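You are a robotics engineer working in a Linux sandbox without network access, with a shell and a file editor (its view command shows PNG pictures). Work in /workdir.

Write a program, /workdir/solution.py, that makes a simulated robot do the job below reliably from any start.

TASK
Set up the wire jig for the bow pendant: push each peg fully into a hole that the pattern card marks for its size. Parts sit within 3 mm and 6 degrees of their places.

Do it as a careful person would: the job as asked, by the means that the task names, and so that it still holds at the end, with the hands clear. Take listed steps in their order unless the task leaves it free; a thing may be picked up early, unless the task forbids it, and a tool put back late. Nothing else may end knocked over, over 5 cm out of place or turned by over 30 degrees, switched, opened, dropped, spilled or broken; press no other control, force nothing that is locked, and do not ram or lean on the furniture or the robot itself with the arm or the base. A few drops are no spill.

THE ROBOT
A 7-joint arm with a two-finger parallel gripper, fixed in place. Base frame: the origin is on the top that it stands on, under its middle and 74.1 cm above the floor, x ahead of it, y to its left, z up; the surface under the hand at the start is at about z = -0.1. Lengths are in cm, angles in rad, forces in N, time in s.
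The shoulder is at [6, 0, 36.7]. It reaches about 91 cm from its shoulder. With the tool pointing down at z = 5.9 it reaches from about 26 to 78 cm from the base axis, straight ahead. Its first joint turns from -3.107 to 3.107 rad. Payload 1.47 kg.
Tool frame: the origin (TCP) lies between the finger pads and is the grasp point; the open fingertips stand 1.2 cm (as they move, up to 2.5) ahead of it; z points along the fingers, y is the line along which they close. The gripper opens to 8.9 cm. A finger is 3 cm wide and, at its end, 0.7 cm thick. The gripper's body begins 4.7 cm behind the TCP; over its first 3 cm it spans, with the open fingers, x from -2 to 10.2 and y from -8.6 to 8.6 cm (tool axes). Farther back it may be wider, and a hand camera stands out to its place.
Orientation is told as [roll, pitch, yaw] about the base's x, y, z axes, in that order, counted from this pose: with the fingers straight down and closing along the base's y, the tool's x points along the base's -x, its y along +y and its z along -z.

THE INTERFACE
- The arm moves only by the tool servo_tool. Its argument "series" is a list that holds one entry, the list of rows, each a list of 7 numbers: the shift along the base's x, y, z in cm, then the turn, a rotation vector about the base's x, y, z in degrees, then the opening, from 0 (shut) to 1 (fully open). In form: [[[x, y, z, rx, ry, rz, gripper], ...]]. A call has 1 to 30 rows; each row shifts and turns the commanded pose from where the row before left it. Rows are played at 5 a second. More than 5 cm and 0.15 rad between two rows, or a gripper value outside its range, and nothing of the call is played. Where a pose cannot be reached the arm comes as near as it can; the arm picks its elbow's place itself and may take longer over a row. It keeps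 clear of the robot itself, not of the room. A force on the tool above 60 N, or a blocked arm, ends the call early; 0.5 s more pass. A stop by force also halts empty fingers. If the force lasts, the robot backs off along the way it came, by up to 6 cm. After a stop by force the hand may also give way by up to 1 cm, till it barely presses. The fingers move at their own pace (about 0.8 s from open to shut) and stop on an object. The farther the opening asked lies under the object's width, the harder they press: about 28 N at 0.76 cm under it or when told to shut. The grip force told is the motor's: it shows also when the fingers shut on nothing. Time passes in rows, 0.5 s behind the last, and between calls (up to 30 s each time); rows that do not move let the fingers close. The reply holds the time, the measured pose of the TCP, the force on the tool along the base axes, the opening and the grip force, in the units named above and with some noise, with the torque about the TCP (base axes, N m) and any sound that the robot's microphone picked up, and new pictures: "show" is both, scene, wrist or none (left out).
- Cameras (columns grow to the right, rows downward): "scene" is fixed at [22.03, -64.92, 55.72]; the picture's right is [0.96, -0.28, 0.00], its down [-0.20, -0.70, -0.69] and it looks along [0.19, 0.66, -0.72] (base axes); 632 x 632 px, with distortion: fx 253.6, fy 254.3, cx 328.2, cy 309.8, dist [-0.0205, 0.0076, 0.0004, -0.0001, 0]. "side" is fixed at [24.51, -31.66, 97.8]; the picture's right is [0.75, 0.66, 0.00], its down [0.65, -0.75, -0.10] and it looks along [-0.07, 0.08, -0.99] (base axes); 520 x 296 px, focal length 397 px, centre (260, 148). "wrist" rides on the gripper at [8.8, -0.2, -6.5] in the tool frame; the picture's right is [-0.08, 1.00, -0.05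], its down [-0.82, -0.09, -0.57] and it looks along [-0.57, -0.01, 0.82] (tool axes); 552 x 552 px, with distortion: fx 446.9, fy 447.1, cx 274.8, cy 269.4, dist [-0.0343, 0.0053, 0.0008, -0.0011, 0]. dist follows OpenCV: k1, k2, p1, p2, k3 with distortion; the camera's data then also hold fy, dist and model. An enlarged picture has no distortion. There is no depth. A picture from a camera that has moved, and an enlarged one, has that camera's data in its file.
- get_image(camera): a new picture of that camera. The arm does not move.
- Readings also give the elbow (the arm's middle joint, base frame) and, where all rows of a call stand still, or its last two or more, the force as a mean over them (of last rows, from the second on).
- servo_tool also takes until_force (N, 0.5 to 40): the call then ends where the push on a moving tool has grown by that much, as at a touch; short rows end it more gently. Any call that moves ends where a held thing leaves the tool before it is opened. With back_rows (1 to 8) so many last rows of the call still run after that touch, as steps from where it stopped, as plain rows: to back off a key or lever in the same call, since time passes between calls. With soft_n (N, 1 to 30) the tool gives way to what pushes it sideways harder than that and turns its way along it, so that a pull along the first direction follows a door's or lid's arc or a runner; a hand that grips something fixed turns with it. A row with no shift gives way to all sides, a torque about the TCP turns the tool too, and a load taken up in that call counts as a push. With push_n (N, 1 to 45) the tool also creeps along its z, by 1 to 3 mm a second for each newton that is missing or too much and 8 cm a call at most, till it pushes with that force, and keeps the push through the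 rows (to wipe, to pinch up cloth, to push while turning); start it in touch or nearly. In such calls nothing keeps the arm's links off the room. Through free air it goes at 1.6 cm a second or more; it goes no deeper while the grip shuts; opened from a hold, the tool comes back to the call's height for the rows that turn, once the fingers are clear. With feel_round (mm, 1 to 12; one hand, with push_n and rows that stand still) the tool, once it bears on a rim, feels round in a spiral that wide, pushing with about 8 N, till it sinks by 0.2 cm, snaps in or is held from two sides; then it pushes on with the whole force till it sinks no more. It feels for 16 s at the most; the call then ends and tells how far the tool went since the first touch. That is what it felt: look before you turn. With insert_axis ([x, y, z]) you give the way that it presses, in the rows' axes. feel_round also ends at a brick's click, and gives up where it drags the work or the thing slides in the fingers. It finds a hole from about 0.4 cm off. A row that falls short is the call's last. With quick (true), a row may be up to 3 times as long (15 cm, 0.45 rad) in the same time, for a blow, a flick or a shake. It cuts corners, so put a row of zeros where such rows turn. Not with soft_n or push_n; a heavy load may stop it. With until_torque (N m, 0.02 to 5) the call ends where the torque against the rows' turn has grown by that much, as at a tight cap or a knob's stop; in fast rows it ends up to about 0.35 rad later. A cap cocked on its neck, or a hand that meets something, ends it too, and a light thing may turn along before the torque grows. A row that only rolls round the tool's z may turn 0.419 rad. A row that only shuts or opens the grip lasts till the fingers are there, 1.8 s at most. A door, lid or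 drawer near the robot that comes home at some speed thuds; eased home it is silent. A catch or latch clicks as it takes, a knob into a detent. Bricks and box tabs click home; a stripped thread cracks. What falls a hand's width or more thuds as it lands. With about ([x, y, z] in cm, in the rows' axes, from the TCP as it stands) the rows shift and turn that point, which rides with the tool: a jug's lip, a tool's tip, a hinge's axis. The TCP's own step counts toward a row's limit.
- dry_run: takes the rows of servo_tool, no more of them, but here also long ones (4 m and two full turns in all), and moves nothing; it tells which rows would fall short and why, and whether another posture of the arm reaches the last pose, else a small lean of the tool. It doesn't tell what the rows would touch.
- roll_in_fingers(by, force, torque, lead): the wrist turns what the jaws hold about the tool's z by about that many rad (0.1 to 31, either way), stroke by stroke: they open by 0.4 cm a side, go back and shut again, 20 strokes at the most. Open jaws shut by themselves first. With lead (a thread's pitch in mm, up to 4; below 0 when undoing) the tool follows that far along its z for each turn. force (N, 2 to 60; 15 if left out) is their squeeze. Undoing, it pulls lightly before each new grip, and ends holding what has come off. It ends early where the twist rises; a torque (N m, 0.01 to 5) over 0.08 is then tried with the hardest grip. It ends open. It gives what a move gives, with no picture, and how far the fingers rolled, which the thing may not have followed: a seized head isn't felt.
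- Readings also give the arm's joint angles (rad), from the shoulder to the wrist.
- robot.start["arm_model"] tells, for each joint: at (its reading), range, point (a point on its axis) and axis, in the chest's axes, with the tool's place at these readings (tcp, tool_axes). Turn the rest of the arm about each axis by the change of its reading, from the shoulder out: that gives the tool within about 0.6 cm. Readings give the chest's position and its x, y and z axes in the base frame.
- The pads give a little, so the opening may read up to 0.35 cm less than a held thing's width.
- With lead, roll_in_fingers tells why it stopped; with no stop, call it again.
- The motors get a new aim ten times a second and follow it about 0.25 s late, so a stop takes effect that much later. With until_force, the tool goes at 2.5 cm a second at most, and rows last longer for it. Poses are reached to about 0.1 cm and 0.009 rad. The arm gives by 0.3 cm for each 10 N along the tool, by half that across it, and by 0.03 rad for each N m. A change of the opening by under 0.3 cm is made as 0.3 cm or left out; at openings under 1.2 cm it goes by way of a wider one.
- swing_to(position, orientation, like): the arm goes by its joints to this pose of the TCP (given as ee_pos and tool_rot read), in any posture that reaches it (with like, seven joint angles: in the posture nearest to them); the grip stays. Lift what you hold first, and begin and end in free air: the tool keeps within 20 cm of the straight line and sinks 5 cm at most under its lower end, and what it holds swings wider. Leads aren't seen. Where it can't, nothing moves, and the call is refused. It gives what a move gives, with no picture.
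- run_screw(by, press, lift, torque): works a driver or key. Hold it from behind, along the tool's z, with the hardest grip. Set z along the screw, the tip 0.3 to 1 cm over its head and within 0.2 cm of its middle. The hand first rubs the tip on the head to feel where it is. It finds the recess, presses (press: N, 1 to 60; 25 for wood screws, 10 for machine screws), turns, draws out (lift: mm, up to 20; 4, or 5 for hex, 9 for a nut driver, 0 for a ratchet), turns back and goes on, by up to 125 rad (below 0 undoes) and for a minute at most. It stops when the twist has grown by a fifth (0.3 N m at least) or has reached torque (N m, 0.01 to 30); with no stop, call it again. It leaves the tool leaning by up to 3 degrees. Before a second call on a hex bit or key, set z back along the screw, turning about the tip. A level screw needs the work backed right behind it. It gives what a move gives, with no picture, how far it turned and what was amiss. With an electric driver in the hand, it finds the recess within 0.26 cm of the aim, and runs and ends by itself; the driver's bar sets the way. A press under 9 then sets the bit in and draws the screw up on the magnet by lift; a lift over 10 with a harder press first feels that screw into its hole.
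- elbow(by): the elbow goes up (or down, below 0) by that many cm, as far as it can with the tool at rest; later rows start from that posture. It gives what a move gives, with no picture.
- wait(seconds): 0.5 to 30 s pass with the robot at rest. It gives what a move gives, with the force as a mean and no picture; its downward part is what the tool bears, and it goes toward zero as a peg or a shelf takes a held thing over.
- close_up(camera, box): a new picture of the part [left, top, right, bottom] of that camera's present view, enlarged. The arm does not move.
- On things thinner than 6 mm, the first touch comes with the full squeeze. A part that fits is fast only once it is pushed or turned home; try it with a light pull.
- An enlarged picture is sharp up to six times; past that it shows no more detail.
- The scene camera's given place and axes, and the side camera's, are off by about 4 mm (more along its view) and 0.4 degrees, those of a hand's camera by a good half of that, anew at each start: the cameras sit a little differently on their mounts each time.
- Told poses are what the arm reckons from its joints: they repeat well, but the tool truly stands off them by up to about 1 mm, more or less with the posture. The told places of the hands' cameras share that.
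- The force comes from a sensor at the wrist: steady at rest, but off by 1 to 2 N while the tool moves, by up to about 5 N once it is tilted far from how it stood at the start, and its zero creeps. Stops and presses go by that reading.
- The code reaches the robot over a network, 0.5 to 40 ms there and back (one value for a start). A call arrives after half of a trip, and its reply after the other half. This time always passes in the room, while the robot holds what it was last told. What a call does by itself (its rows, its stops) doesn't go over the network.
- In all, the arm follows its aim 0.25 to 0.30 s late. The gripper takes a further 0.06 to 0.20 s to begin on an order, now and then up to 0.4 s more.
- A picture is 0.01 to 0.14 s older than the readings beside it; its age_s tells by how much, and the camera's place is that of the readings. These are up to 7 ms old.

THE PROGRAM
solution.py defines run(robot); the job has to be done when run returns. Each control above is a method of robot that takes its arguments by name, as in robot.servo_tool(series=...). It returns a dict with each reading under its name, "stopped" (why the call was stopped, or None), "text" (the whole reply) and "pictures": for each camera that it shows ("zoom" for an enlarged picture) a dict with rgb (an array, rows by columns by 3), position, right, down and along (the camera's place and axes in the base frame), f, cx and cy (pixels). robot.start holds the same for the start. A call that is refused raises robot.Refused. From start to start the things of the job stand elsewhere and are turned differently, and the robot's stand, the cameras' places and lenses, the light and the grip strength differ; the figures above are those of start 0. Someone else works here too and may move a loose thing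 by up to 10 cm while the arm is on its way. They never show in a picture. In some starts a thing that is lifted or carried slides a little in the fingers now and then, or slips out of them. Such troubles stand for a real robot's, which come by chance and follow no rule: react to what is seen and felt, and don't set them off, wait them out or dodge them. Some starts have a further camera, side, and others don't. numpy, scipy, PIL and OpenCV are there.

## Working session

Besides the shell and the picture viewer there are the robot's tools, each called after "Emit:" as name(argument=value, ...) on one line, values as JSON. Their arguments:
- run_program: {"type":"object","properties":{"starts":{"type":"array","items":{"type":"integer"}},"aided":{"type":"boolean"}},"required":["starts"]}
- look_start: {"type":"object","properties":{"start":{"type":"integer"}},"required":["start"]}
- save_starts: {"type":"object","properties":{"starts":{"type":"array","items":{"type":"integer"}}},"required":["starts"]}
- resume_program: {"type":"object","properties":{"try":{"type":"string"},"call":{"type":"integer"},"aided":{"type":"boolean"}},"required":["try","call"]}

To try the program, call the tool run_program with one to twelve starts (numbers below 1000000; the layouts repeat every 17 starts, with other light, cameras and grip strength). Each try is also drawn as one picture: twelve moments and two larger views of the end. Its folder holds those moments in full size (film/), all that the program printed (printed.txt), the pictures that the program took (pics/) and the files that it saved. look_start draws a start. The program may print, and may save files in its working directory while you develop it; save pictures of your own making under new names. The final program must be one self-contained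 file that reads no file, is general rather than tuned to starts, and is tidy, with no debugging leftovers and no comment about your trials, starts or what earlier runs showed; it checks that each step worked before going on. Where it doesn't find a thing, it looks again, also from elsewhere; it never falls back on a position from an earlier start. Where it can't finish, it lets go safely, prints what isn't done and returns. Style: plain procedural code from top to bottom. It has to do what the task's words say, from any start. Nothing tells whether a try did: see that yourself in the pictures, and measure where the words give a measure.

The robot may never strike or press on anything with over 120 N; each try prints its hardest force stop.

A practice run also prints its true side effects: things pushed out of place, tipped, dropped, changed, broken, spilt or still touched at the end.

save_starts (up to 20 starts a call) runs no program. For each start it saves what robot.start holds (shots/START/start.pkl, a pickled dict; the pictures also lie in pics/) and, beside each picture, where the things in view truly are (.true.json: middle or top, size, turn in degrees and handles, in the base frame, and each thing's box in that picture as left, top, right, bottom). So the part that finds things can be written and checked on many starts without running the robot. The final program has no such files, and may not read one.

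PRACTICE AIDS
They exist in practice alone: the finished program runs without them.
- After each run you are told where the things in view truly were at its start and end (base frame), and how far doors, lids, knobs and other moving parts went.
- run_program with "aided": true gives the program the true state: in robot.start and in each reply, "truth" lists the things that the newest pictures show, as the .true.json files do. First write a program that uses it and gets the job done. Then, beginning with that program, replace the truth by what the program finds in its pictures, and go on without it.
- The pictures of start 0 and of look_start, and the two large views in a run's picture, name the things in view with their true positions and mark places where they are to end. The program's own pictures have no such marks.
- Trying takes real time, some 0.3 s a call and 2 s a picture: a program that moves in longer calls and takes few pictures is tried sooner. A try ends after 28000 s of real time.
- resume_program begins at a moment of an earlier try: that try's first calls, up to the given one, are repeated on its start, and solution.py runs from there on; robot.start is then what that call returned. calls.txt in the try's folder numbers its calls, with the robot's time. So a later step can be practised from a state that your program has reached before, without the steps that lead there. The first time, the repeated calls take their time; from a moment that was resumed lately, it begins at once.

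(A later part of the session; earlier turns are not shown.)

```bash
cd /workdir && cat src/p0_head.py src/p1_arm.py src/p2_cam.py
```

```text
"""Set up the wire jig: put every peg into a hole that the pattern card marks for its size.

Lengths are in cm, angles in rad, forces in N; places are in the base frame.
"""
import itertools
import math
from types import SimpleNamespace as Record

import cv2
import numpy as np
from scipy.optimize import least_squares
from scipy.spatial.transform import Rotation

UP = np.array([0.0, 0.0, 1.0])
TOOL_DOWN = np.diag([-1.0, 1.0, -1.0])

# Elbow up, with the wrist turned outward or, to get close to the base, inward.
POSTURES = np.array([[0, 0.3, 0, 2.0, 0, 0.7, 0], [0, 0.3, 0, 2.6, 2.7, -0.3, 0]])

# The gripper.
FULL_WIDTH = 8.87
SHUT = 0.3
PAD_HALF = 1.5
PAD_END = 2.52
HOVER = 5.0  # height over a grip from which the hand comes straight down
LET_GO = 0.6  # how far the fingers open to leave a peg
PUSH_LEAN = 0.52  # the arm gives outward under a load, so a straight push is aimed inward

# The kit's proportions. Its real size is these times world.scale, which is measured.
SMALL, MEDIUM, LARGE = range(3)
SIZE_NAMES = ("small", "medium", "large")
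HEAD_RADII = (0.6, 0.8, 1.1)
HEAD_LENGTH = 2.0
PIN_RADIUS = 0.3
PIN_LENGTH = 0.9
BEVEL = 0.06  # round the top of a head
CHAMFER = 0.11  # round the tip of a pin
MOUTH_DEPTH = 0.16  # a pin that is this far in stands in the hole by itself
PITCH = 2.2
PLATE_SIZE = np.array([23.1, 14.45, 1.6])
BLOCK_SIZE = np.array([19.5, 9.65, 1.8])
ANVIL_SIZES = np.outer([0.92, 0.96, 1.0, 1.04, 1.08], [9.0, 9.0, 2.7])
CARD_PITCH = 3.4
CARD_SLOPE = math.radians(60)
CARD_HEIGHT = 27.0

# The hole grid in pitches from its middle: columns 1 to 9 along x, rows A to E down y.
HOLE_NAMES = [row + str(column) for row in "ABCDE" for column in range(1, 10)]
GRID = np.array([[x, y, 0.0] for y in range(2, -3, -1) for x in range(-4, 5)])

# Where to look for pegs, from the plate's middle along the bench and toward the card.
SURVEY_RINGS = (
    np.array([(-14, -10), (-25, -12), (-36, -8), (-36, 7), (-25, 10), (-14, 9),
              (14, 9), (25, 10), (36, 7), (36, -8), (25, -12), (14, -10)]),
    np.array([(0, 10), (0, -22), (-15, -24), (-30, -24), (-46, -16), (-50, -3), (-48, 12),
              (48, 12), (50, -3), (46, -16), (30, -24), (15, -24)]))

# Where to try for a hole that the pin has missed: along the pads, and across them.
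HOLE_SEARCHES = (np.array([(0, 0), (0.22, 0), (-0.22, 0), (0, 0.2), (0, -0.2)]),
                 np.array([(0, 0), (0.42, 0), (-0.42, 0), (0.2, 0.2), (-0.2, 0.2), (-0.2, -0.2),
                           (0.2, -0.2)]))

# Ways to change five numbers by one step, for the searches that fit an outline.
NUDGES = np.array(list(itertools.product((0.0, -1.0, 1.0), repeat=5)))
FEW_NUDGES = NUDGES[np.count_nonzero(NUDGES, axis=1) < 3]
# The pieces of a cylinder's outline; those that run across its own body count less.
OUTLINE_WEIGHTS = np.repeat([1.0, 0.3, 1.0], [8, 8, 20])

arm = Record()
world = Record()


# ---------------------------------------------------------------- geometry

def norm(v):
    return np.linalg.norm(v, axis=-1)


def unit(v):
    return v / np.maximum(norm(v), 1e-9)[..., None]


def turn(vector):
    return Rotation.from_rotvec(vector).as_matrix()


def turn_between(first, second):
    """The rotation vector that takes the first axes to the second."""
    return Rotation.from_matrix(second @ np.swapaxes(first, -1, -2)).as_rotvec()


def turn_onto(first, second):
    """The least turn that takes one direction to another."""
    hinge = np.cross(first, second)
    return turn(unit(hinge) * math.atan2(norm(hinge), first @ second))


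def yawed(yaw, slope=0.0):
    return turn([0, 0, yaw]) @ turn([slope, 0, 0])


def heading(angle):
    return np.stack([np.cos(angle), np.sin(angle), np.zeros_like(angle)], -1)


def circle(count):
    return np.arange(count) * 2 * math.pi / count


def lattice(*values):
    return np.array(list(itertools.product(*values)), float)


def box(centre, half, axes=np.eye(3), is_round=False):
    """A box, or with is_round a cylinder about the third of its axes."""
    return Record(centre=np.array(centre, float), half=np.array(half, float), axes=axes,
                  is_round=is_round)


def corners(solid):
    return solid.centre + (lattice((-1, 1), (-1, 1), (-1, 1)) * solid.half) @ solid.axes.T


def distance_to(solid, points):
    local = np.abs((points - solid.centre) @ solid.axes)
    if solid.is_round:
        local[..., 0] = local[..., 1] = np.hypot(local[..., 0], local[..., 1])
    over = (local - solid.half)[..., int(solid.is_round):]
    return norm(np.maximum(over, 0)) + np.minimum(over.max(-1), 0)


def hidden(points, eye, solids):
    """Which of the points lie behind one of the boxes, as seen from the eye."""
    result = np.zeros(np.broadcast(points, eye).shape[:-1], bool)
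    for solid in solids:
        start = (points - solid.centre) @ solid.axes
        way = (eye - points) @ solid.axes + 1e-9
        low, high = (-solid.half - start) / way, (solid.half - start) / way
        enter, leave = np.minimum(low, high).max(-1), np.maximum(low, high).min(-1)
        result |= (enter < leave) & (leave > 0) & (enter < 1)
    return result


# ---------------------------------------------------------------- the arm and what it may hit

def set_up_arm(robot):
    start = robot.start
    model, chest = start["arm_model"], np.array(start["chest position"])
    arm.robot = robot
    arm.rest = np.array(model["at"])
    arm.limits = np.array(model["range"]) + [0.16, -0.16]
    arm.limits[1, 0] = -0.6  # the elbow stays over the stand, as a wall may be close behind
    arm.limits[3] = 0.62, model["range"][3][1] - 0.05  # it may fold, but is never quite straight
    arm.pivots = np.array(model["point"]) + chest
    arm.hinges = unit(np.array(model["axis"]))
    arm.rest_position = np.array(model["tcp"]) + chest
    arm.rest_axes = np.array(model["tool_axes"]).T
    arm.opening = FULL_WIDTH
    arm.held = None
    take_readings(start)
    camera = start["pictures"]["wrist"]
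    arm.lens = (camera["position"] - arm.position) @ arm.axes
    arm.lens_axes = arm.axes.T @ np.array([camera["right"], camera["down"], camera["along"]]).T
    arm.lens_shift, arm.lens_turn = np.zeros(3), np.eye(3)


def take_readings(reply):
    arm.position = np.array(reply["ee_pos"], float)
    arm.axes = Rotation.from_euler("xyz", reply["tool_rot"]).as_matrix() @ TOOL_DOWN
    arm.joints = np.array(reply["joint angles"], float)
    arm.width = reply["gripper_width"]
    arm.force = np.array(reply.get("mean force", reply["wrist_force"]), float)
    return reply


def forward(joints):
    """Tool places, tool axes, joint places and joint axes for rows of joint angles."""
    spin, shift = np.tile(np.eye(3), (len(joints), 1, 1)), np.zeros((len(joints), 3))
    pivots, hinges = [], []
    for pivot, hinge, angles in zip(arm.pivots, arm.hinges, (joints - arm.rest).T):
        pivots.append(spin @ pivot + shift)
        hinges.append(spin @ hinge)
        spin = spin @ turn(angles[:, None] * hinge)
        shift = pivots[-1] - spin @ pivot
    return (spin @ arm.rest_position + shift, spin @ arm.rest_axes,
            np.stack(pivots, 1), np.stack(hinges, 1))


def inverse(positions, axes, near=None, posture=POSTURES[0]):
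    """Joint angles for rows of tool poses, in that posture or near given ones, and which fit."""
    joints = np.array(np.broadcast_to(posture if near is None else near, (len(positions), 7)))
    if near is None:
        wrist = positions - 24.7 * axes[:, :, 2] - arm.pivots[0]
        joints[:, 0] = np.arctan2(wrist[:, 1], wrist[:, 0])
        left = np.swapaxes(forward(joints)[1], 1, 2) @ axes
        joints[:, 6] = np.arctan2(left[:, 1, 0] - left[:, 0, 1], left[:, 0, 0] + left[:, 1, 1])
    for _ in range(30):
        ease = np.tile([1, 1, 0.3, 1, 0.7, 1, 1], (len(joints), 1))
        ease[(joints[..., None] == arm.limits).any(-1)] = 0.1
        reached, reached_axes, pivots, hinges = forward(joints)
        error = np.hstack([(positions - reached) / 30, turn_between(reached_axes, axes)])
        effect = np.dstack([np.cross(hinges, reached[:, None] - pivots) / 30, hinges])
        effect = effect * ease[..., None]
        damped = np.swapaxes(effect, 1, 2) @ effect + 5e-4 * np.eye(6)
        step = (effect @ np.linalg.solve(damped, error[..., None]))[..., 0] * ease
        joints += step / np.maximum(1, np.abs(step).max(1, keepdims=True) / 0.4)
        joints[:, :6] = np.clip(joints[:, :6], *arm.limits[:6].T)
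    if near is None:
        joints[:, 6] = (joints[:, 6] + math.pi) % (2 * math.pi) - math.pi
    at_ease = (np.abs(joints[:, 2]) < 0.65) & (joints[:, 5] > -0.5)
    fits = (np.abs(joints[:, 6]) < arm.limits[6, 1]) & (norm(error) < 0.002) & at_ease
    return np.clip(joints, *arm.limits.T), fits


def finger_boxes(width):
    """Pads and their backing in the tool frame; the fingers draw back as they open."""
    end = PAD_END - 5.87 + math.sqrt(5.87 ** 2 - (width / 2 - 0.8) ** 2)
    return [part for side in (-1, 1) for part in (
        box([0, side * (width / 2 + 0.35), end - 2.0], [PAD_HALF, 0.35, 2.0]),
        box([0, side * (width / 2 + 1.0), end - 2.4], [0.9, 0.3, 1.6]))]


def finger_balls(width, spacing=0.5):
    """Points on the fingers, as rows of x, y, z and a radius of nought."""
    points = []
    for part in finger_boxes(width):
        along_x, along_z = (np.linspace(-h, h, int(2 * h / spacing) + 2) for h in part.half[::2])
        points.append(part.centre + lattice(along_x, (-part.half[1], part.half[1]), along_z))
    return np.pad(np.vstack(points), ((0, 0), (0, 1)))


def hand_balls(width):
    """Balls (x, y, z, radius) that cover the links, the body, the wrist and the camera."""
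    balls = [[x, side * (width / 2 + out), z + width / 12, 1.3] for x in (-0.7, 0.7)
             for side in (-1, 1) for out, z in ((0.9, -2.4), (2.5, -3.8), (4.3, -4.9))]
    balls += [[0, y, z, radius] for y in (-3.8, 0, 3.8) for z, radius in ((-6.5, 3.1), (-9.5, 3.6))]
    balls += [[0, 0, -13, 5.2], [0, 0, -17, 6], [0, 0, -22, 5.5], [0, 0, -27, 6]]
    balls += [[-4, 0, -8.8, 2.8], [-4, 0, -11, 2.8], [6.3, 0, -10.5, 2.0]]
    balls += [[*(arm.lens - 1.3 * arm.lens_axes[:, 2]), 3.2]]
    return np.array(balls)


def stand_solids():
    """The robot's own stand: slab, foot, column and camera pole."""
    return [box([0.2, 4.2, 8.4], [14, 17.5, 1.8]), box([0, 0, 3], [14, 14, 4], is_round=True),
            box([6, 0, 26], [7, 7, 17], is_round=True),
            box([-10, 17, 60], [4.5, 4.5, 55], is_round=True)]


def card_solids():
    """The card with its prop, the wall and shelves behind it, and walls to either side."""
    card = world.card
    if card is None:
        return [box([0, 0, 0], [200, 200, CARD_HEIGHT])]
    level = yawed(card.yaw)
    half = np.array([6.2, 4.45, 2.5]) * card.pitch
    robot_at = (arm.pivots[0] - world.plate.middle) @ level[:, 0]
    sides = [box(world.plate.middle + side * (max(52, side * robot_at + 19) + 20) * level[:, 0],
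                 [20, 90, 120], level) for side in (-1, 1)]
    return [box(card.middle + card.axes @ [0, -0.25 * card.pitch, -half[2]], half, card.axes),
            box(card.middle + level @ [0, 30, 0], [90, 20, 120], level),
            box(card.middle + level @ [0, 10, 85], [90, 25, 30], level)] + sides


def plate_solid():
    half = PLATE_SIZE * world.scale / 2
    return box(world.plate.middle - half[2] * UP, half, world.plate.axes)


def all_peg_solids(but=None):
    pegs = world.loose + [seated(hole) for hole in world.placed]
    return [solid for peg in pegs if peg is not but for solid in peg_solids(peg)]


def obstacles(but=None):
    """All that the arm may hit, with the table last."""
    solids = stand_solids() + card_solids() + world.blocks + world.clutter + all_peg_solids(but)
    if world.plate is not None:
        solids.append(plate_solid())
    return solids + [box([0, 0, world.table - 50], [200, 200, 50])]


def gap_of(points, radii, solids, enough=4.0):
    """The least gap between each row of balls and the solids, counted up to enough."""
    gap = np.full(len(points), enough)
    middle = points.mean(1)
    spread = (norm(points - middle[:, None]) + radii).max(1)
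    for solid in solids:
        near = distance_to(solid, middle) - spread < gap
        if near.any():
            gap[near] = np.minimum(gap[near], (distance_to(solid, points[near]) - radii).min(1))
    return gap


def tool_gap(balls, positions, axes, solids):
    return gap_of(positions[:, None] + balls[:, :3] @ np.swapaxes(axes, -1, -2), balls[:, 3], solids)


def body_gap(joints, width, solids):
    """The least gap of the hand's body and the forearm to the solids and to each other."""
    positions, axes, pivots, _ = forward(joints)
    balls = hand_balls(width)
    hand = positions[:, None] + balls[:, :3] @ np.swapaxes(axes, 1, 2)
    shares = np.linspace(0, 1, 7)[:, None]
    forearm = pivots[:, 3:4] * (1 - shares) + pivots[:, 4:5] * shares
    return np.min([gap_of(hand, balls[:, 3], solids), gap_of(forearm, 7.0, solids),
                   norm(forearm - hand[:, -1:]).min(1) - 9.0], 0)


# ---------------------------------------------------------------- moving

def play(rows, **options):
    series = [[[float(v) for v in row] + [float(arm.opening / FULL_WIDTH)] for row in rows]]
    return take_readings(arm.robot.servo_tool(series=series, **options))


def rest(rows=1, **options):
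    return play([np.zeros(6)] * rows, **options)


def set_opening(width):
    if width != arm.opening:
        arm.opening = width
        rest(3)


def move_by(shift, spin=np.zeros(3), step=2.0, **options):
    """Move the tool in a straight line; tell whether the move ran to its end."""
    count = max(math.ceil(norm(shift) / step), math.ceil(norm(spin) / 0.1), 1)
    count = min(count, 30)
    return not play([np.r_[shift, np.degrees(spin)] / count] * count, **options)["stopped"]


def move_to(position, axes, **options):
    return move_by(position - arm.position, turn_between(arm.axes, axes), **options)


def settle(position, axes):
    """Close in on a pose until the tool is within a fraction of a millimetre of it."""
    for _ in range(4):
        if norm((position - arm.position) * [1, 1, 0.5]) < 0.035:
            break
        move_to(position, axes)
    return norm(position - arm.position) < 0.2


def gaps_at(joints, width, solids):
    """Tool places, and the gaps that the fingers with their peg and the rest of the arm keep."""
    positions, axes, _, _ = forward(joints)
    tips = finger_balls(width, 1.5)
    if arm.held is not None:
        tips = np.vstack([tips, [*arm.held.middle, 2.0]])
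    return positions, np.column_stack([tool_gap(tips, positions, axes, solids),
                                       body_gap(joints, width, solids)])


def plan_way(goal):
    """Joint angles to pass on the way to the goal: direct, or raised at either end."""
    solids = obstacles() + [box([0, 0, world.table], [200, 200, 2.2])]
    ends = np.array([arm.joints, goal])
    end_places, end_gaps = gaps_at(ends, arm.width, solids)

    def is_clear(first, second):
        count = 6 + int(np.abs(second - first).max() / 0.04)
        places, gaps = gaps_at(np.linspace(first, second, count), arm.width, solids)
        near_ends = end_gaps - 0.3 + norm(places[:, None] - end_places)[..., None] * (0.3, 0.1)
        return (gaps >= np.minimum(near_ends.min(1), (2.5, 1.5))).all()

    if is_clear(*ends):
        return [goal]
    axes, outward = forward(ends)[1], (end_places - arm.pivots[0]) * [1, 1, 0]
    uprighting = np.cross(axes[:, :, 2], -UP)
    stops = [arm.joints], [goal]
    for share in np.linspace(0.1, 1, 20):
        aside = world.dice.uniform(-1, 1, (2, 3)) * [18, 18, 0]
        raised = end_places + share * (30 * UP + aside + share * (36 * unit(outward) - outward))
        raised[:, 2] = np.minimum(raised[:, 2], 38)
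        for end, stop in enumerate(inverse(raised, turn(share * uprighting) @ axes, ends)[0]):
            if is_clear(ends[end], stop):
                for other in stops[1 - end]:
                    if is_clear(stop, other):
                        way = [other, stop] if end else [stop, other]
                        return [joints for joints in way if norm(joints - ends).min() > 0] + [goal]
                stops[end].append(stop)
    return None


def swing_step(goal, position, axes):
    """One short swing or, if the robot finds none, the same way in small straight moves."""
    angles = Rotation.from_matrix(axes @ TOOL_DOWN).as_euler("xyz")
    try:
        return not take_readings(arm.robot.swing_to(
            position=position.tolist(), orientation=angles.tolist(), like=goal.tolist()))["stopped"]
    except arm.robot.Refused:
        trace("REFUSED", sys.exc_info()[1], goal.round(2), arm.joints)  # DEV
        count = 2 + int(np.abs(goal - arm.joints).max() / 0.2)
        places, all_axes, _, _ = forward(np.linspace(arm.joints, goal, count)[1:])
        places[-1], all_axes[-1] = position, axes
        return all(move_to(place, place_axes) and norm(place - arm.position) < 1
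                   for place, place_axes in zip(places, all_axes))


def swing(goal, position=None, axes=None):
    """Go by the joints to a posture, ending on the exact pose if one is given."""
    pieces = 1 + int(np.abs(goal - arm.joints)[:6].max() / 0.9)
    stops = np.linspace(arm.joints, goal, pieces + 1)[1:]
    places, all_axes, _, _ = forward(stops)
    if position is not None:
        places[-1], all_axes[-1] = position, axes
    return all(map(swing_step, stops, places, all_axes)) and norm(arm.position - places[-1]) < 0.5


def travel(position, axes, joints):
    """Take the tool through free air to a pose; tell whether it got there."""
    way = plan_way(joints)
    if way is None or len(way) > 1: trace("  way", way and [forward(w[None])[0][0].round() for w in way])  # DEV
    return way is not None and all(map(swing, way[:-1])) and swing(joints, position, axes)

# ---------------------------------------------------------------- the hand camera

def eye_of(shot):
    """A picture's camera place and axes, with the mount's measured error taken out."""
    return shot.position + shot.axes @ arm.lens_shift, shot.axes @ arm.lens_turn


def project(shot, points):
    eye, axes = eye_of(shot)
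    local = (points - eye) @ axes
    depth = np.maximum(local[..., 2], 0.3)
    x, y = local[..., 0] / depth, local[..., 1] / depth
    k1, k2, p1, p2 = shot.dist[:4]
    r2 = np.minimum(x * x + y * y, 1.6)
    bulge = 1 + k1 * r2 + k2 * r2 * r2
    bent = np.stack([x * bulge + 2 * p1 * x * y + p2 * (r2 + 2 * x * x),
                     y * bulge + 2 * p2 * x * y + p1 * (r2 + 2 * y * y)], -1)
    return bent * shot.focal + shot.centre


def sample(image, pixels):
    """The image's values at the pixels; nought outside it."""
    flat = np.clip(pixels, -9, 9999).reshape(-1, 2).astype(np.float32)
    padded = np.pad(flat, ((0, 256 - len(flat) % 256), (0, 0))).reshape(-1, 256, 2)
    values = cv2.remap(image, padded, None, cv2.INTER_LINEAR)
    return values.reshape(-1, *image.shape[2:])[:len(flat)].reshape(
        pixels.shape[:-1] + image.shape[2:])


def in_view(shot, pixels):
    return sample(shot.clear, pixels) > 0.99


def blur(image, sigma):
    return cv2.GaussianBlur(image, (0, 0), sigma)


def paint(image, shot, points, value, margin=0):
    """Fill the outline that the points have in the picture."""
    pixels = np.clip(project(shot, points), -2e4, 2e4)
    hull = cv2.convexHull(np.round(pixels).astype(np.int32))
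    cv2.fillConvexPoly(image, hull, value)
    if margin:
        cv2.polylines(image, [hull], True, value, 2 * margin)


def edge_field(colour):
    """For each pixel the doubled angle of its edge, as a vector that is longest on the edge."""
    dx, dy = (cv2.Scharr(colour, -1, *order, scale=1 / 32) for order in ((1, 0), (0, 1)))
    field = np.dstack([(dy * dy - dx * dx).sum(2), -2 * (dx * dy).sum(2)])
    power = (dx * dx + dy * dy).sum(2) + 1e-9
    ridge = power / cv2.dilate(power, np.ones((3, 3), np.uint8))
    return field * ((0.6 + 0.4 * ridge) / (power + 4 * np.median(power) + 1e-4))[..., None]


def make_shot(picture):
    shot = Record(position=np.array(picture["position"]),
                  axes=np.array([picture["right"], picture["down"], picture["along"]]).T,
                  focal=np.array([picture["f"], picture.get("fy", picture["f"])]),
                  centre=np.array([picture["cx"], picture["cy"]]),
                  dist=picture.get("dist", np.zeros(5)))
    shot.tool_axes = shot.axes @ arm.lens_axes.T
    shot.tool = shot.position - shot.tool_axes @ arm.lens
    shot.colour = np.log(blur(picture["rgb"].astype(np.float32), 0.7) + 12)
    shot.grey = shot.colour.mean(2)
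    shot.edges = edge_field(shot.colour)
    shot.wide_edges = 1.4 * blur(shot.edges, 1.3)
    shot.clear = np.ones(shot.grey.shape, np.float32)
    parts = [corners(part) for part in finger_boxes(arm.width)]
    link = np.array([[x, arm.width / 2 + y, parts[0][:, 2].max() + z] for x in (-1.3, 1.3)
                     for y, z in ((0.3, -3.1), (1.3, -3.1), (3.0, -6.5), (0.3, -6.5))])
    for points in parts + [link, link * [1, -1, 1]]:
        paint(shot.clear, shot, shot.tool + points @ shot.tool_axes.T, 0, 5)
    shot.usual = np.median(shot.colour[shot.clear > 0][::50], axis=0)
    return shot


def take_shot():
    picture = rest(show="wrist")["pictures"]["wrist"]
    keep(picture)  # DEV
    return make_shot(picture)


def look_at(target, distance, along=-UP, unlike=()):
    """Take a picture of the target from about that distance and way, unlike the given ones."""
    yaws, tilts, rolls, stretches = lattice(
        circle(20), (-0.8, -0.5, -0.25, 0, 0.2, 0.4), (0, -0.4, 0.4), (1, 1.2, 1.5)).T
    axes = Rotation.from_euler("ZYX", np.column_stack([yaws, tilts, rolls])).as_matrix() @ TOOL_DOWN
    sight = axes @ arm.lens_axes @ unit(np.array([0, -0.12, 1]))
    eyes = target - distance * stretches[:, None] * sight
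    positions = eyes - axes @ arm.lens
    joints, fits = inverse(positions, axes)
    fits[fits] = (gaps_at(joints[fits], FULL_WIDTH, obstacles())[1] > (3.5, 1.5)).all(1)
    if world.card is not None:
        fits &= ~hidden(target + UP, eyes, stand_solids()[:1] + card_solids()[:1])
    cost = (6 * norm(sight - unit(along)) + 5 * stretches + 0.8 * ((rolls != 0) | (tilts < -0.5))
            + np.abs(joints - arm.joints) @ [0.2, 0.2, 0.2, 0.2, 0.4, 0.2, 0.15])
    for shot in unlike:
        cost += 20 * np.maximum(0.45 - norm(sight - unit(target - shot.position)), 0)
    for index in [i for i in np.argsort(cost) if fits[i]][:6]:
        if travel(positions[index], axes[index], joints[index]):
            if arm.held is None:
                set_opening(FULL_WIDTH)
            return take_shot()
    return None


def look_around():
    """Pictures all round the hand, from above everything that stands on the table."""
    outward = arm.position - arm.pivots[0]
    facing = math.atan2(outward[1], outward[0])
    if arm.joints[1] > 0.1:
        swing(np.array([facing - arm.joints[2], 0, arm.joints[2], 1.95, 0, 1.25, arm.joints[6]]))
    for angle in (facing, facing - math.copysign(0.6, facing)):
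        side = math.copysign(1, arm.joints[6])
        for roll in (2.8, 2.1, 1.4, -2.8, -2.1, -1.4, -0.7, 0.0, 0.7):
            if swing(np.array([angle, -0.42, 0, 2.35, 0, 1.21, side * roll])):
                yield take_shot()
```

```bash
cd /workdir && cat src/p6_plan.py src/p7_survey.py
```

```text
# ---------------------------------------------------------------- planning grips

def pads_beyond(middles, ways):
    """How far the pads reach from points in given directions, all in the tool frame."""
    ends = np.array([[-PAD_HALF, 0, PAD_END], [PAD_HALF, 0, PAD_END]])
    return ((ends - middles[..., None, :]) * ways[..., None, :]).sum(-1).max(-1)


def pin_free(middles, axes):
    """How far the pin of a held peg stands out below the pads once the peg is upright."""
    free = (HEAD_LENGTH / 2 + PIN_LENGTH) * world.scale - pads_beyond(middles, -axes)
    return np.where((axes[..., 2] < -0.6) & (axes[..., 0] > -0.63), free, -1.0)


def pad_cover(points):
    """1 for points well within the pads' faces, falling to 0 near their edges."""
    margin = np.minimum(PAD_HALF - np.abs(points[..., 0]), PAD_END - points[..., 2])
    return np.clip((margin - 0.15) / 0.4, 0, 1)


def reachable(positions, axes, width, solids):
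    """Joint angles over the poses, and a cost that is endless where the hand can't come down."""
    joints, costs = np.zeros((len(axes), 7)), np.full(len(axes), np.inf)
    left = np.ones(len(axes), bool)
    for posture in POSTURES:
        if left.any():
            low, fits = inverse(positions[left], axes[left], posture=posture)
            high, fits_high = inverse(positions[left] + HOVER * UP, axes[left], low)
            gap = np.minimum(body_gap(low, width, solids), body_gap(high, width, solids))
            fits &= fits_high & (gap > 0.4) & (np.abs(high - low).max(1) < 0.8)
            cost = (0.4 * np.maximum(2 - gap, 0) + np.maximum(np.abs(low[:, 6]) - 2.6, 0)
                    + np.maximum(0.9 - low[:, 3], 0) + np.maximum(np.abs(low[:, 4]) - 1.6, 0)
                    + 0.05 * norm(high - arm.joints))
            joints[left], costs[left] = high, np.where(fits, cost, np.inf)
            left = np.isinf(costs) & (norm((positions - arm.pivots[0])[:, :2]) < 30)
    return joints, costs


def crowding(positions, axes, width, solids):
    """A cost for fingers that come close to the solids, endless where they'd touch."""
    balls = finger_balls(width, 0.4)
    gap = tool_gap(balls[balls[:, 2] > -0.6], positions, axes, solids)
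    return np.where(gap > 0.08, 6 * np.maximum(0.65 - gap, 0) ** 2, np.inf)


def solids_round(peg):
    """All solids but the peg and the floor under it."""
    return [solid for solid in obstacles(but=peg) if corners(solid)[:, 2].max() > peg.middle[2] - 0.45
            or distance_to(solid, np.r_[peg.middle[:2], solid.centre[2]]) > 0]


def grip_turns(peg):
    """Tool axes that close the pads on the head's sides or, if it lies, on the peg's ends."""
    if abs(peg.axis[2]) > 0.99:
        rows = lattice(circle(24), np.radians(range(-63, 64, 7)), [0])
    else:
        yaws = math.atan2(peg.axis[1], peg.axis[0]) + circle(4)
        rows = lattice(yaws[::2], np.radians(range(-64, 65, 4)), (0, -0.15, 0.15, -0.3, 0.3))
        if abs(peg.axis[2]) < 0.12:
            rows = np.vstack([rows, lattice(yaws[1::2], np.radians(range(-56, 57, 8)), [0])])
    return (turn(rows[:, 2:] * peg.axis) @ turn(rows[:, :1] * UP)
            @ turn(rows[:, 1:2] * [0, 1, 0]) @ TOOL_DOWN)


def drop_to_lie(radius, middles, axes):
    """How far the pads reach below a held peg that is laid down; endless if it can't be."""
    down = unit(UP - axes[..., 2:] * axes)
    can_lie = (down[..., 2] > 0.5) & (down[..., 0] < 0.6)
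    return np.where(can_lie, pads_beyond(middles, down) - radius, np.inf)


def hold_cost(peg, middles, axes):
    """A cost for ways to hold a peg: least if it's firm and the pin can go straight in."""
    shares = np.linspace(-0.47, 0.47, 20)[:, None, None] * HEAD_LENGTH * world.scale
    contact = pad_cover(middles + shares * axes).mean(0)
    free, drop = pin_free(middles, axes), drop_to_lie(peg.radius, middles, axes)
    next_step = np.select([free > 0.5, free > 0.2, drop < 0.6, axes[:, 2] > 0.9],
                          [1.5 * np.maximum(1.3 - free, 0), 4, 5 + 3 * np.maximum(drop + 0.1, 0), 9],
                          np.inf)
    by_ends = (np.abs(axes[:, 1]) > 0.9) * (2 - 3 * np.minimum(drop, 0))
    return (np.where(contact > 0.05, 5 * np.maximum(0.65 - contact, 0) ** 2, np.inf) + next_step
            + 0.3 * np.abs(middles[:, 0]) + by_ends)


def plan_grip(peg):
    """The best way to take hold of a peg, or None."""
    solids, turns = obstacles(but=peg), grip_turns(peg)
    turn_costs = reachable(peg.middle - 2.6 * turns[:, :, 2] + UP, turns, 3.0, solids)[1]
    turn_costs += norm(turns[:, :2, 2]) + 4 * np.abs(turns[:, 2, 1])
    for middle, axes in world.failed_grips:
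        if norm(middle - peg.middle) < 1.5:
            turn_costs += 2.5 * (norm(turn_between(turns, axes)) < 0.4)
    seats = lattice(np.linspace(-2.2, 2.2, 23), [0], np.arange(1.3, 3.5, 0.07))
    which = np.repeat(np.flatnonzero(np.isfinite(turn_costs)), len(seats))
    axes, middles = turns[which], np.resize(seats, (len(which), 3))
    held_axes = peg.axis @ axes
    middles[:, 1] = held_axes[:, 1] * PIN_LENGTH * world.scale / 2
    positions = peg.middle - (axes @ middles[..., None])[..., 0]
    widths = np.where(np.abs(held_axes[:, 1]) > 0.9,
                      (HEAD_LENGTH + PIN_LENGTH) * world.scale, 2 * peg.radius)
    lowest = (peg.middle[2] - pads_beyond(middles, -axes[:, 2])
              - np.abs(axes[:, 2, 1]) * (widths / 2 + 1.1))
    costs = turn_costs[which] + hold_cost(peg, middles, held_axes)
    costs[lowest < floor_under(peg.middle[None])[0] + 0.04] = np.inf
    order, around, best = np.argsort(costs)[:np.isfinite(costs).sum()], solids_round(peg), None
    for batch in np.array_split(order, 1 + len(order) // 300):
        if not len(batch) or (best and best.cost < costs[batch[0]] + 0.1):
            break
        for width, slack in itertools.product(set(widths[batch]), (1.0, 0.7, 0.45)):
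            rows = batch[widths[batch] == width]
            totals = (costs[rows] + 1.5 * (1 - slack)
                      + crowding(positions[rows], axes[rows], width + slack, around))
            better = totals < (best.cost if best else np.inf)
            if better.any():
                rows, totals = rows[better], totals[better]
                joints, reach = reachable(positions[rows], axes[rows], width + slack, solids)
                index = np.argmin(np.where(np.isfinite(reach), totals, np.inf))
                if np.isfinite(reach[index]):
                    best = Record(position=positions[rows[index]], axes=axes[rows[index]],
                                  joints=joints[index], width=width, opening=width + slack,
                                  cost=totals[index])
    return best


def pushing_poses(peg, balls):
    """Poses in which the shut fingers would be in a peg's place and clear of all else."""
    rows = world.dice.uniform(-1, 1, (80000, 5)) * [math.pi, 1.1, 0.85, 2.0, 2.0]
    axes = Rotation.from_euler("ZYX", rows[:, :3]).as_matrix() @ TOOL_DOWN
    ends = np.vstack([corners(part) for part in finger_boxes(SHUT)])
    heights = floor_under(peg.middle[None]) + 0.15 - (axes[:, 2] @ ends.T).min(1)
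    positions = np.column_stack([peg.middle[:2] + rows[:, 3:] - PAD_END * axes[:, :2, 2], heights])
    fit = np.flatnonzero(tool_gap(hand_balls(SHUT), positions, axes, obstacles(but=peg)) > 0.5)[:3000]
    fit = fit[tool_gap(balls, positions[fit], axes[fit], peg_solids(peg)) < -0.25]
    fit = fit[tool_gap(balls, positions[fit], axes[fit], solids_round(peg)) > 0.3]
    return positions[fit], axes[fit]


def plan_nudge(peg):
    """A level stroke of the shut fingers that pushes a boxed-in peg into the open, or None."""
    balls, solids, around = finger_balls(SHUT), obstacles(but=peg), solids_round(peg)
    positions, axes = pushing_poses(peg, balls)
    shifts = np.vstack([length * heading(circle(60)) for length in (2, 3.5, 5, 7)])
    paths = peg.middle + np.linspace(0, 1, 8)[:, None] * shifts[:, None]
    shifts = shifts[(gap_of(paths, 0.0, around) > gap_of(paths[:, :1], 0.0, around, 1.5) - 0.1)
                    & (np.ptp(floor_under(paths), axis=1) == 0)]
    if not len(axes) or not len(shifts):
        return None
    which, shifts = world.dice.integers(len(axes), size=3000), world.dice.choice(shifts, 3000)
    starts = positions[which] - world.dice.uniform(1.5, 5, (3000, 1)) * unit(shifts)
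    axes, goals = axes[which], (peg.middle + shifts)[:, None]
    run_ups = tool_gap(balls, starts, axes, peg_solids(peg))
    strokes = shifts + run_ups[:, None] * unit(shifts)
    costs = (norm(axes[:, :2, 2]) + 0.1 * norm(strokes) + 0.1 * norm(goals[:, 0] - world.plate.middle)
             - gap_of(goals, 0.0, around, 3.0) - gap_of(goals + 5 * UP, 0.0, around, 6.0))
    for share in np.linspace(0, 1, 6):
        costs += crowding(starts + share * strokes, axes, SHUT, around)
    fit = np.flatnonzero(np.isfinite(costs) & (run_ups > 0.3))
    joints, reach = reachable(starts[fit], axes[fit], SHUT, solids)
    end_joints, end_reach = reachable(starts[fit] + strokes[fit], axes[fit], SHUT, solids)
    costs = np.where(norm(end_joints - joints) < 1, costs[fit] + reach + end_reach, np.inf)
    trace("  nudges", len(positions), len(fit), np.isfinite(costs).sum())  # DEV
    if np.isinf(costs).all():
        return None
    best = fit[np.argmin(costs)]
    return Record(position=starts[best], axes=axes[best], joints=joints[np.argmin(costs)],
                  stroke=strokes[best])


def poses_for(held, axis, middles, count=24):
    """Tool poses, turned all round, that have the held peg at these places and at that slant."""
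    tilt = turn_onto(TOOL_DOWN @ held.axis, axis)
    axes = np.tile(turn(circle(count)[:, None] * UP) @ tilt @ TOOL_DOWN, (len(middles), 1, 1))
    return np.repeat(middles, count, axis=0) - axes @ held.middle, axes


def seated(hole):
    middle = world.plate.holes[hole] + HEAD_LENGTH * world.scale / 2 * UP
    return make_peg(world.pattern[hole], middle, UP)


def open_holes(size):
    return [hole for hole, marked in world.pattern.items()
            if marked == size and hole not in world.placed]


def free_holes(size):
    """The open holes for that size on which no stray peg lies."""
    strays = [solid for peg in world.loose for solid in peg_solids(peg)]
    return [hole for hole in open_holes(size) if all(
        distance_to(solid, seated(hole).middle - 0.3 * UP) > seated(hole).radius for solid in strays)]


def plan_insertion(holes):
    """The hole that the held peg gets to best, with the tool's pose over it, or None."""
    positions, axes = poses_for(arm.held, UP, [seated(hole).middle for hole in holes])
    joints, costs = reachable(positions, axes, arm.width + LET_GO, obstacles())
    costs += crowding(positions, axes, arm.width + LET_GO, all_peg_solids() + card_solids())
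    costs += np.repeat([world.failed_holes.count(hole) for hole in holes], len(costs) // len(holes))
    best = np.argmin(costs)
    if np.isinf(costs[best]):
        return None
    return Record(hole=holes[best * len(holes) // len(costs)], position=positions[best],
                  axes=axes[best], joints=joints[best])


def bare_spots():
    """Spots on the table that have nothing near them and look plain all round."""
    spots = flat_points(world.plate.middle, world.plate.axes, (48, 28), 4.0).reshape(-1, 3)
    spots[:, 2] = world.table
    spots = spots[gap_of(spots[:, None], 0.0, obstacles()[:-1], 6.0) > 5]
    patches = spots[:, None] + flat_points(np.zeros(3), np.eye(3), (4, 4), 0.5).reshape(-1, 3)
    plain, views = np.zeros((2,) + patches.shape[:2])
    for shot in world.shots:
        seen, pixels = shows(shot, patches, screens()), project(shot, patches)
        tint = sample(shot.colour, pixels) - shot.usual
        plain += (seen & (norm(sample(blur(shot.edges, 2.5), pixels)) < 0.3)
                  & (np.abs(tint[..., 0] - tint[..., 2]) < 0.2))
        views += seen
    return spots[(plain > 0.5 * views).mean(1) > 0.97]


def plan_set_down():
    """Where to stand or lay the held peg so that it can be gripped better, or None."""
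    held, spots, solids = arm.held, bare_spots(), obstacles()
    if not len(spots):
        return None
    if pin_free(held.middle, held.axis) > 0.15:
        axis = UP
    elif held.axis[2] > 0.9:
        axis = -UP
    else:
        axis = unit(TOOL_DOWN @ held.axis * [1, 1, 0])
    positions, axes = poses_for(held, axis, spots + max(depths_of(held.radius, axis)) * UP, 12)
    joints, costs = reachable(positions, axes, arm.width + LET_GO, solids)
    middles, ways = positions + axes @ held.middle, axes @ held.axis
    next_axes = (turn(np.arctan2(ways[:, 1:2], ways[:, :1]) * UP)
                 @ turn([0, 0 if axis[2] > 0 else 1.05, 0]) @ TOOL_DOWN)
    next_costs = reachable(middles - 3 * next_axes[:, :, 2] + UP, next_axes, 3.0, solids)[1]
    costs += 2 * np.minimum(next_costs, 3) + world.dice.uniform(0, 0.2, len(costs))
    costs += 0.02 * (norm(positions - arm.position) + norm(middles - world.plate.middle))
    best = np.argmin(costs)
    trace("  set down", len(spots), middles[best], ways[best], costs[best], next_costs[best])  # DEV
    if np.isinf(costs[best]):
        return None
    return Record(position=positions[best], axes=axes[best], joints=joints[best])


# ---------------------------------------------------------------- keeping track of the table

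def views_round(spot, distance, count):
    shots = []
    for way in heading(circle(count) + world.dice.uniform(0, 2 * math.pi)):
        shots += filter(None, [look_at(spot, distance, 0.4 * way - UP, unlike=shots)])
    return shots


def follow_plate(shots):
    """Refine the plate's place from pictures; false if it isn't where it was."""
    sightings = [sight_dots(shot, world.plate) for shot in shots]
    expected = sum(in_view(shot, project(shot, world.plate.holes)).sum() for shot in shots)
    if sum(which.sum() for _, which, _ in sightings) < max(5, 0.2 * expected):
        trace("PLATE few", [w.sum() for _, w, _ in sightings], expected)  # DEV
        return False
    plate = fit_grid(world.plate, sightings, [0, 1, 3])
    misses = np.hstack([norm(project(shot, plate.holes[which]) - pixels)
                        for shot, which, pixels in sightings])
    trace("  plate", len(misses), expected, np.median(misses), plate.middle - world.plate.middle)  # DEV
    if np.median(misses) > 2 or norm(plate.holes - world.plate.holes).max() > 0.3:
        return False
    world.plate = plate
    return True


def look_at_plate():
    """Pictures of the plate from three sides, after finding it anew; none if it is gone."""
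    side, back = bench_axes()
    for distance, way in zip((28, 36, 36, 36, 36, 44), (0, -back, side, -side, back, 0)):
        shot = look_at(world.plate.middle + 6 * way, distance)
        plate = shot and find_plate(shot)
        world.plate = plate or world.plate
        if shot and follow_plate([shot]):
            shots = [shot] + views_round(world.plate.middle, 28, 2)
            if follow_plate(shots):
                return shots
    return []


def is_missing(peg, shots):
    match, views = peg_match(peg, peg.middle[None], peg.axis[None], views_of(peg, shots, screens()), True)
    if views < 0.8 or match[0] < 0.45: trace("  SEATED?", peg.size, match, views)  # DEV
    return views > 0.8 and match[0] < 0.3


def note_pegs(pegs, close_spot=None):
    """Sort pegs into those that stand in a hole marked for them and the loose ones."""
    for peg in pegs:
        hole = int(np.argmin(norm(world.plate.holes - peg.middle)))
        depth = world.plate.middle[2] - tip_of(peg)[2]
        is_over = norm((peg.middle - world.plate.holes[hole])[:2]) < 0.7
        is_in = is_over and peg.axis[2] > 0.95 and depth > MOUTH_DEPTH
        if is_in and world.pattern.get(hole) == peg.size and hole not in world.misfits:
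            world.placed.add(hole)
        elif not (is_over and hole in world.placed):
            trace("  loose", peg.size, peg.middle, peg.axis, peg.match, peg.views)  # DEV
            leans = 0 < abs(peg.axis[2]) < 0.99
            seen_closely = close_spot is not None and norm(peg.middle - close_spot) < 4
            peg.is_sure = seen_closely or (peg.views > 2.8 and peg.match > 0.55 and not leans)
            world.loose.append(peg)


def is_short_of_pegs():
    return any(sum(peg.size == size for peg in world.loose) < len(open_holes(size))
               for size in range(3))


def survey():
    """Find out afresh where everything is, looking farther out while a peg is missing."""
    DEV.tag = "survey"  # DEV
    world.clutter = [box([0, 0, world.table], [200, 200, 5.5])]
    shots = look_at_plate()
    if not shots:
        return False
    world.clutter, unknown = [], world.clutter
    world.blocks, world.loose = [], []
    world.placed = {hole for hole in world.placed if not is_missing(seated(hole), shots)}
    world.pressed &= world.placed
    trace("survey placed", len(world.placed), len(world.pressed))  # DEV
    side, back = bench_axes()
    for places in SURVEY_RINGS:
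        if not is_short_of_pegs():
            break
        world.clutter = unknown
        for along, across in places + world.dice.uniform(-1.5, 1.5, 2):
            shots += filter(None, [look_at(world.plate.middle + along * side + across * back, 28)])
        taken = stand_solids() + card_solids()[:2] + [plate_solid()]
        world.blocks = find_boxes(shots, [BLOCK_SIZE * world.scale], taken)
        world.clutter = find_boxes(shots, ANVIL_SIZES, taken + world.blocks)
        trace("boxes", [b.centre for b in world.blocks + world.clutter])  # DEV
        world.clutter += [box(anvil.centre + 2.6 * UP, [2.6, 2.6, 1.6], anvil.axes)
                          for anvil in world.clutter]
        world.loose, world.shots = [], shots
        note_pegs(find_pegs(shots, world.plate.middle, (68, 38)))
    return True


def look_closely(spot):
    """Find the pegs round a spot anew in close views."""
    DEV.tag = "close"  # DEV
    world.loose.append(make_peg(LARGE, spot, UP))
    pegs = find_pegs(views_round(spot, 22, 3), spot, (11, 11))
    world.loose = [old for old in world.loose if norm(old.middle - spot) > 4]
    note_pegs([peg for peg in pegs if all(norm(old.middle - peg.middle) > 1.1 for old in world.loose)],
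              spot)
```

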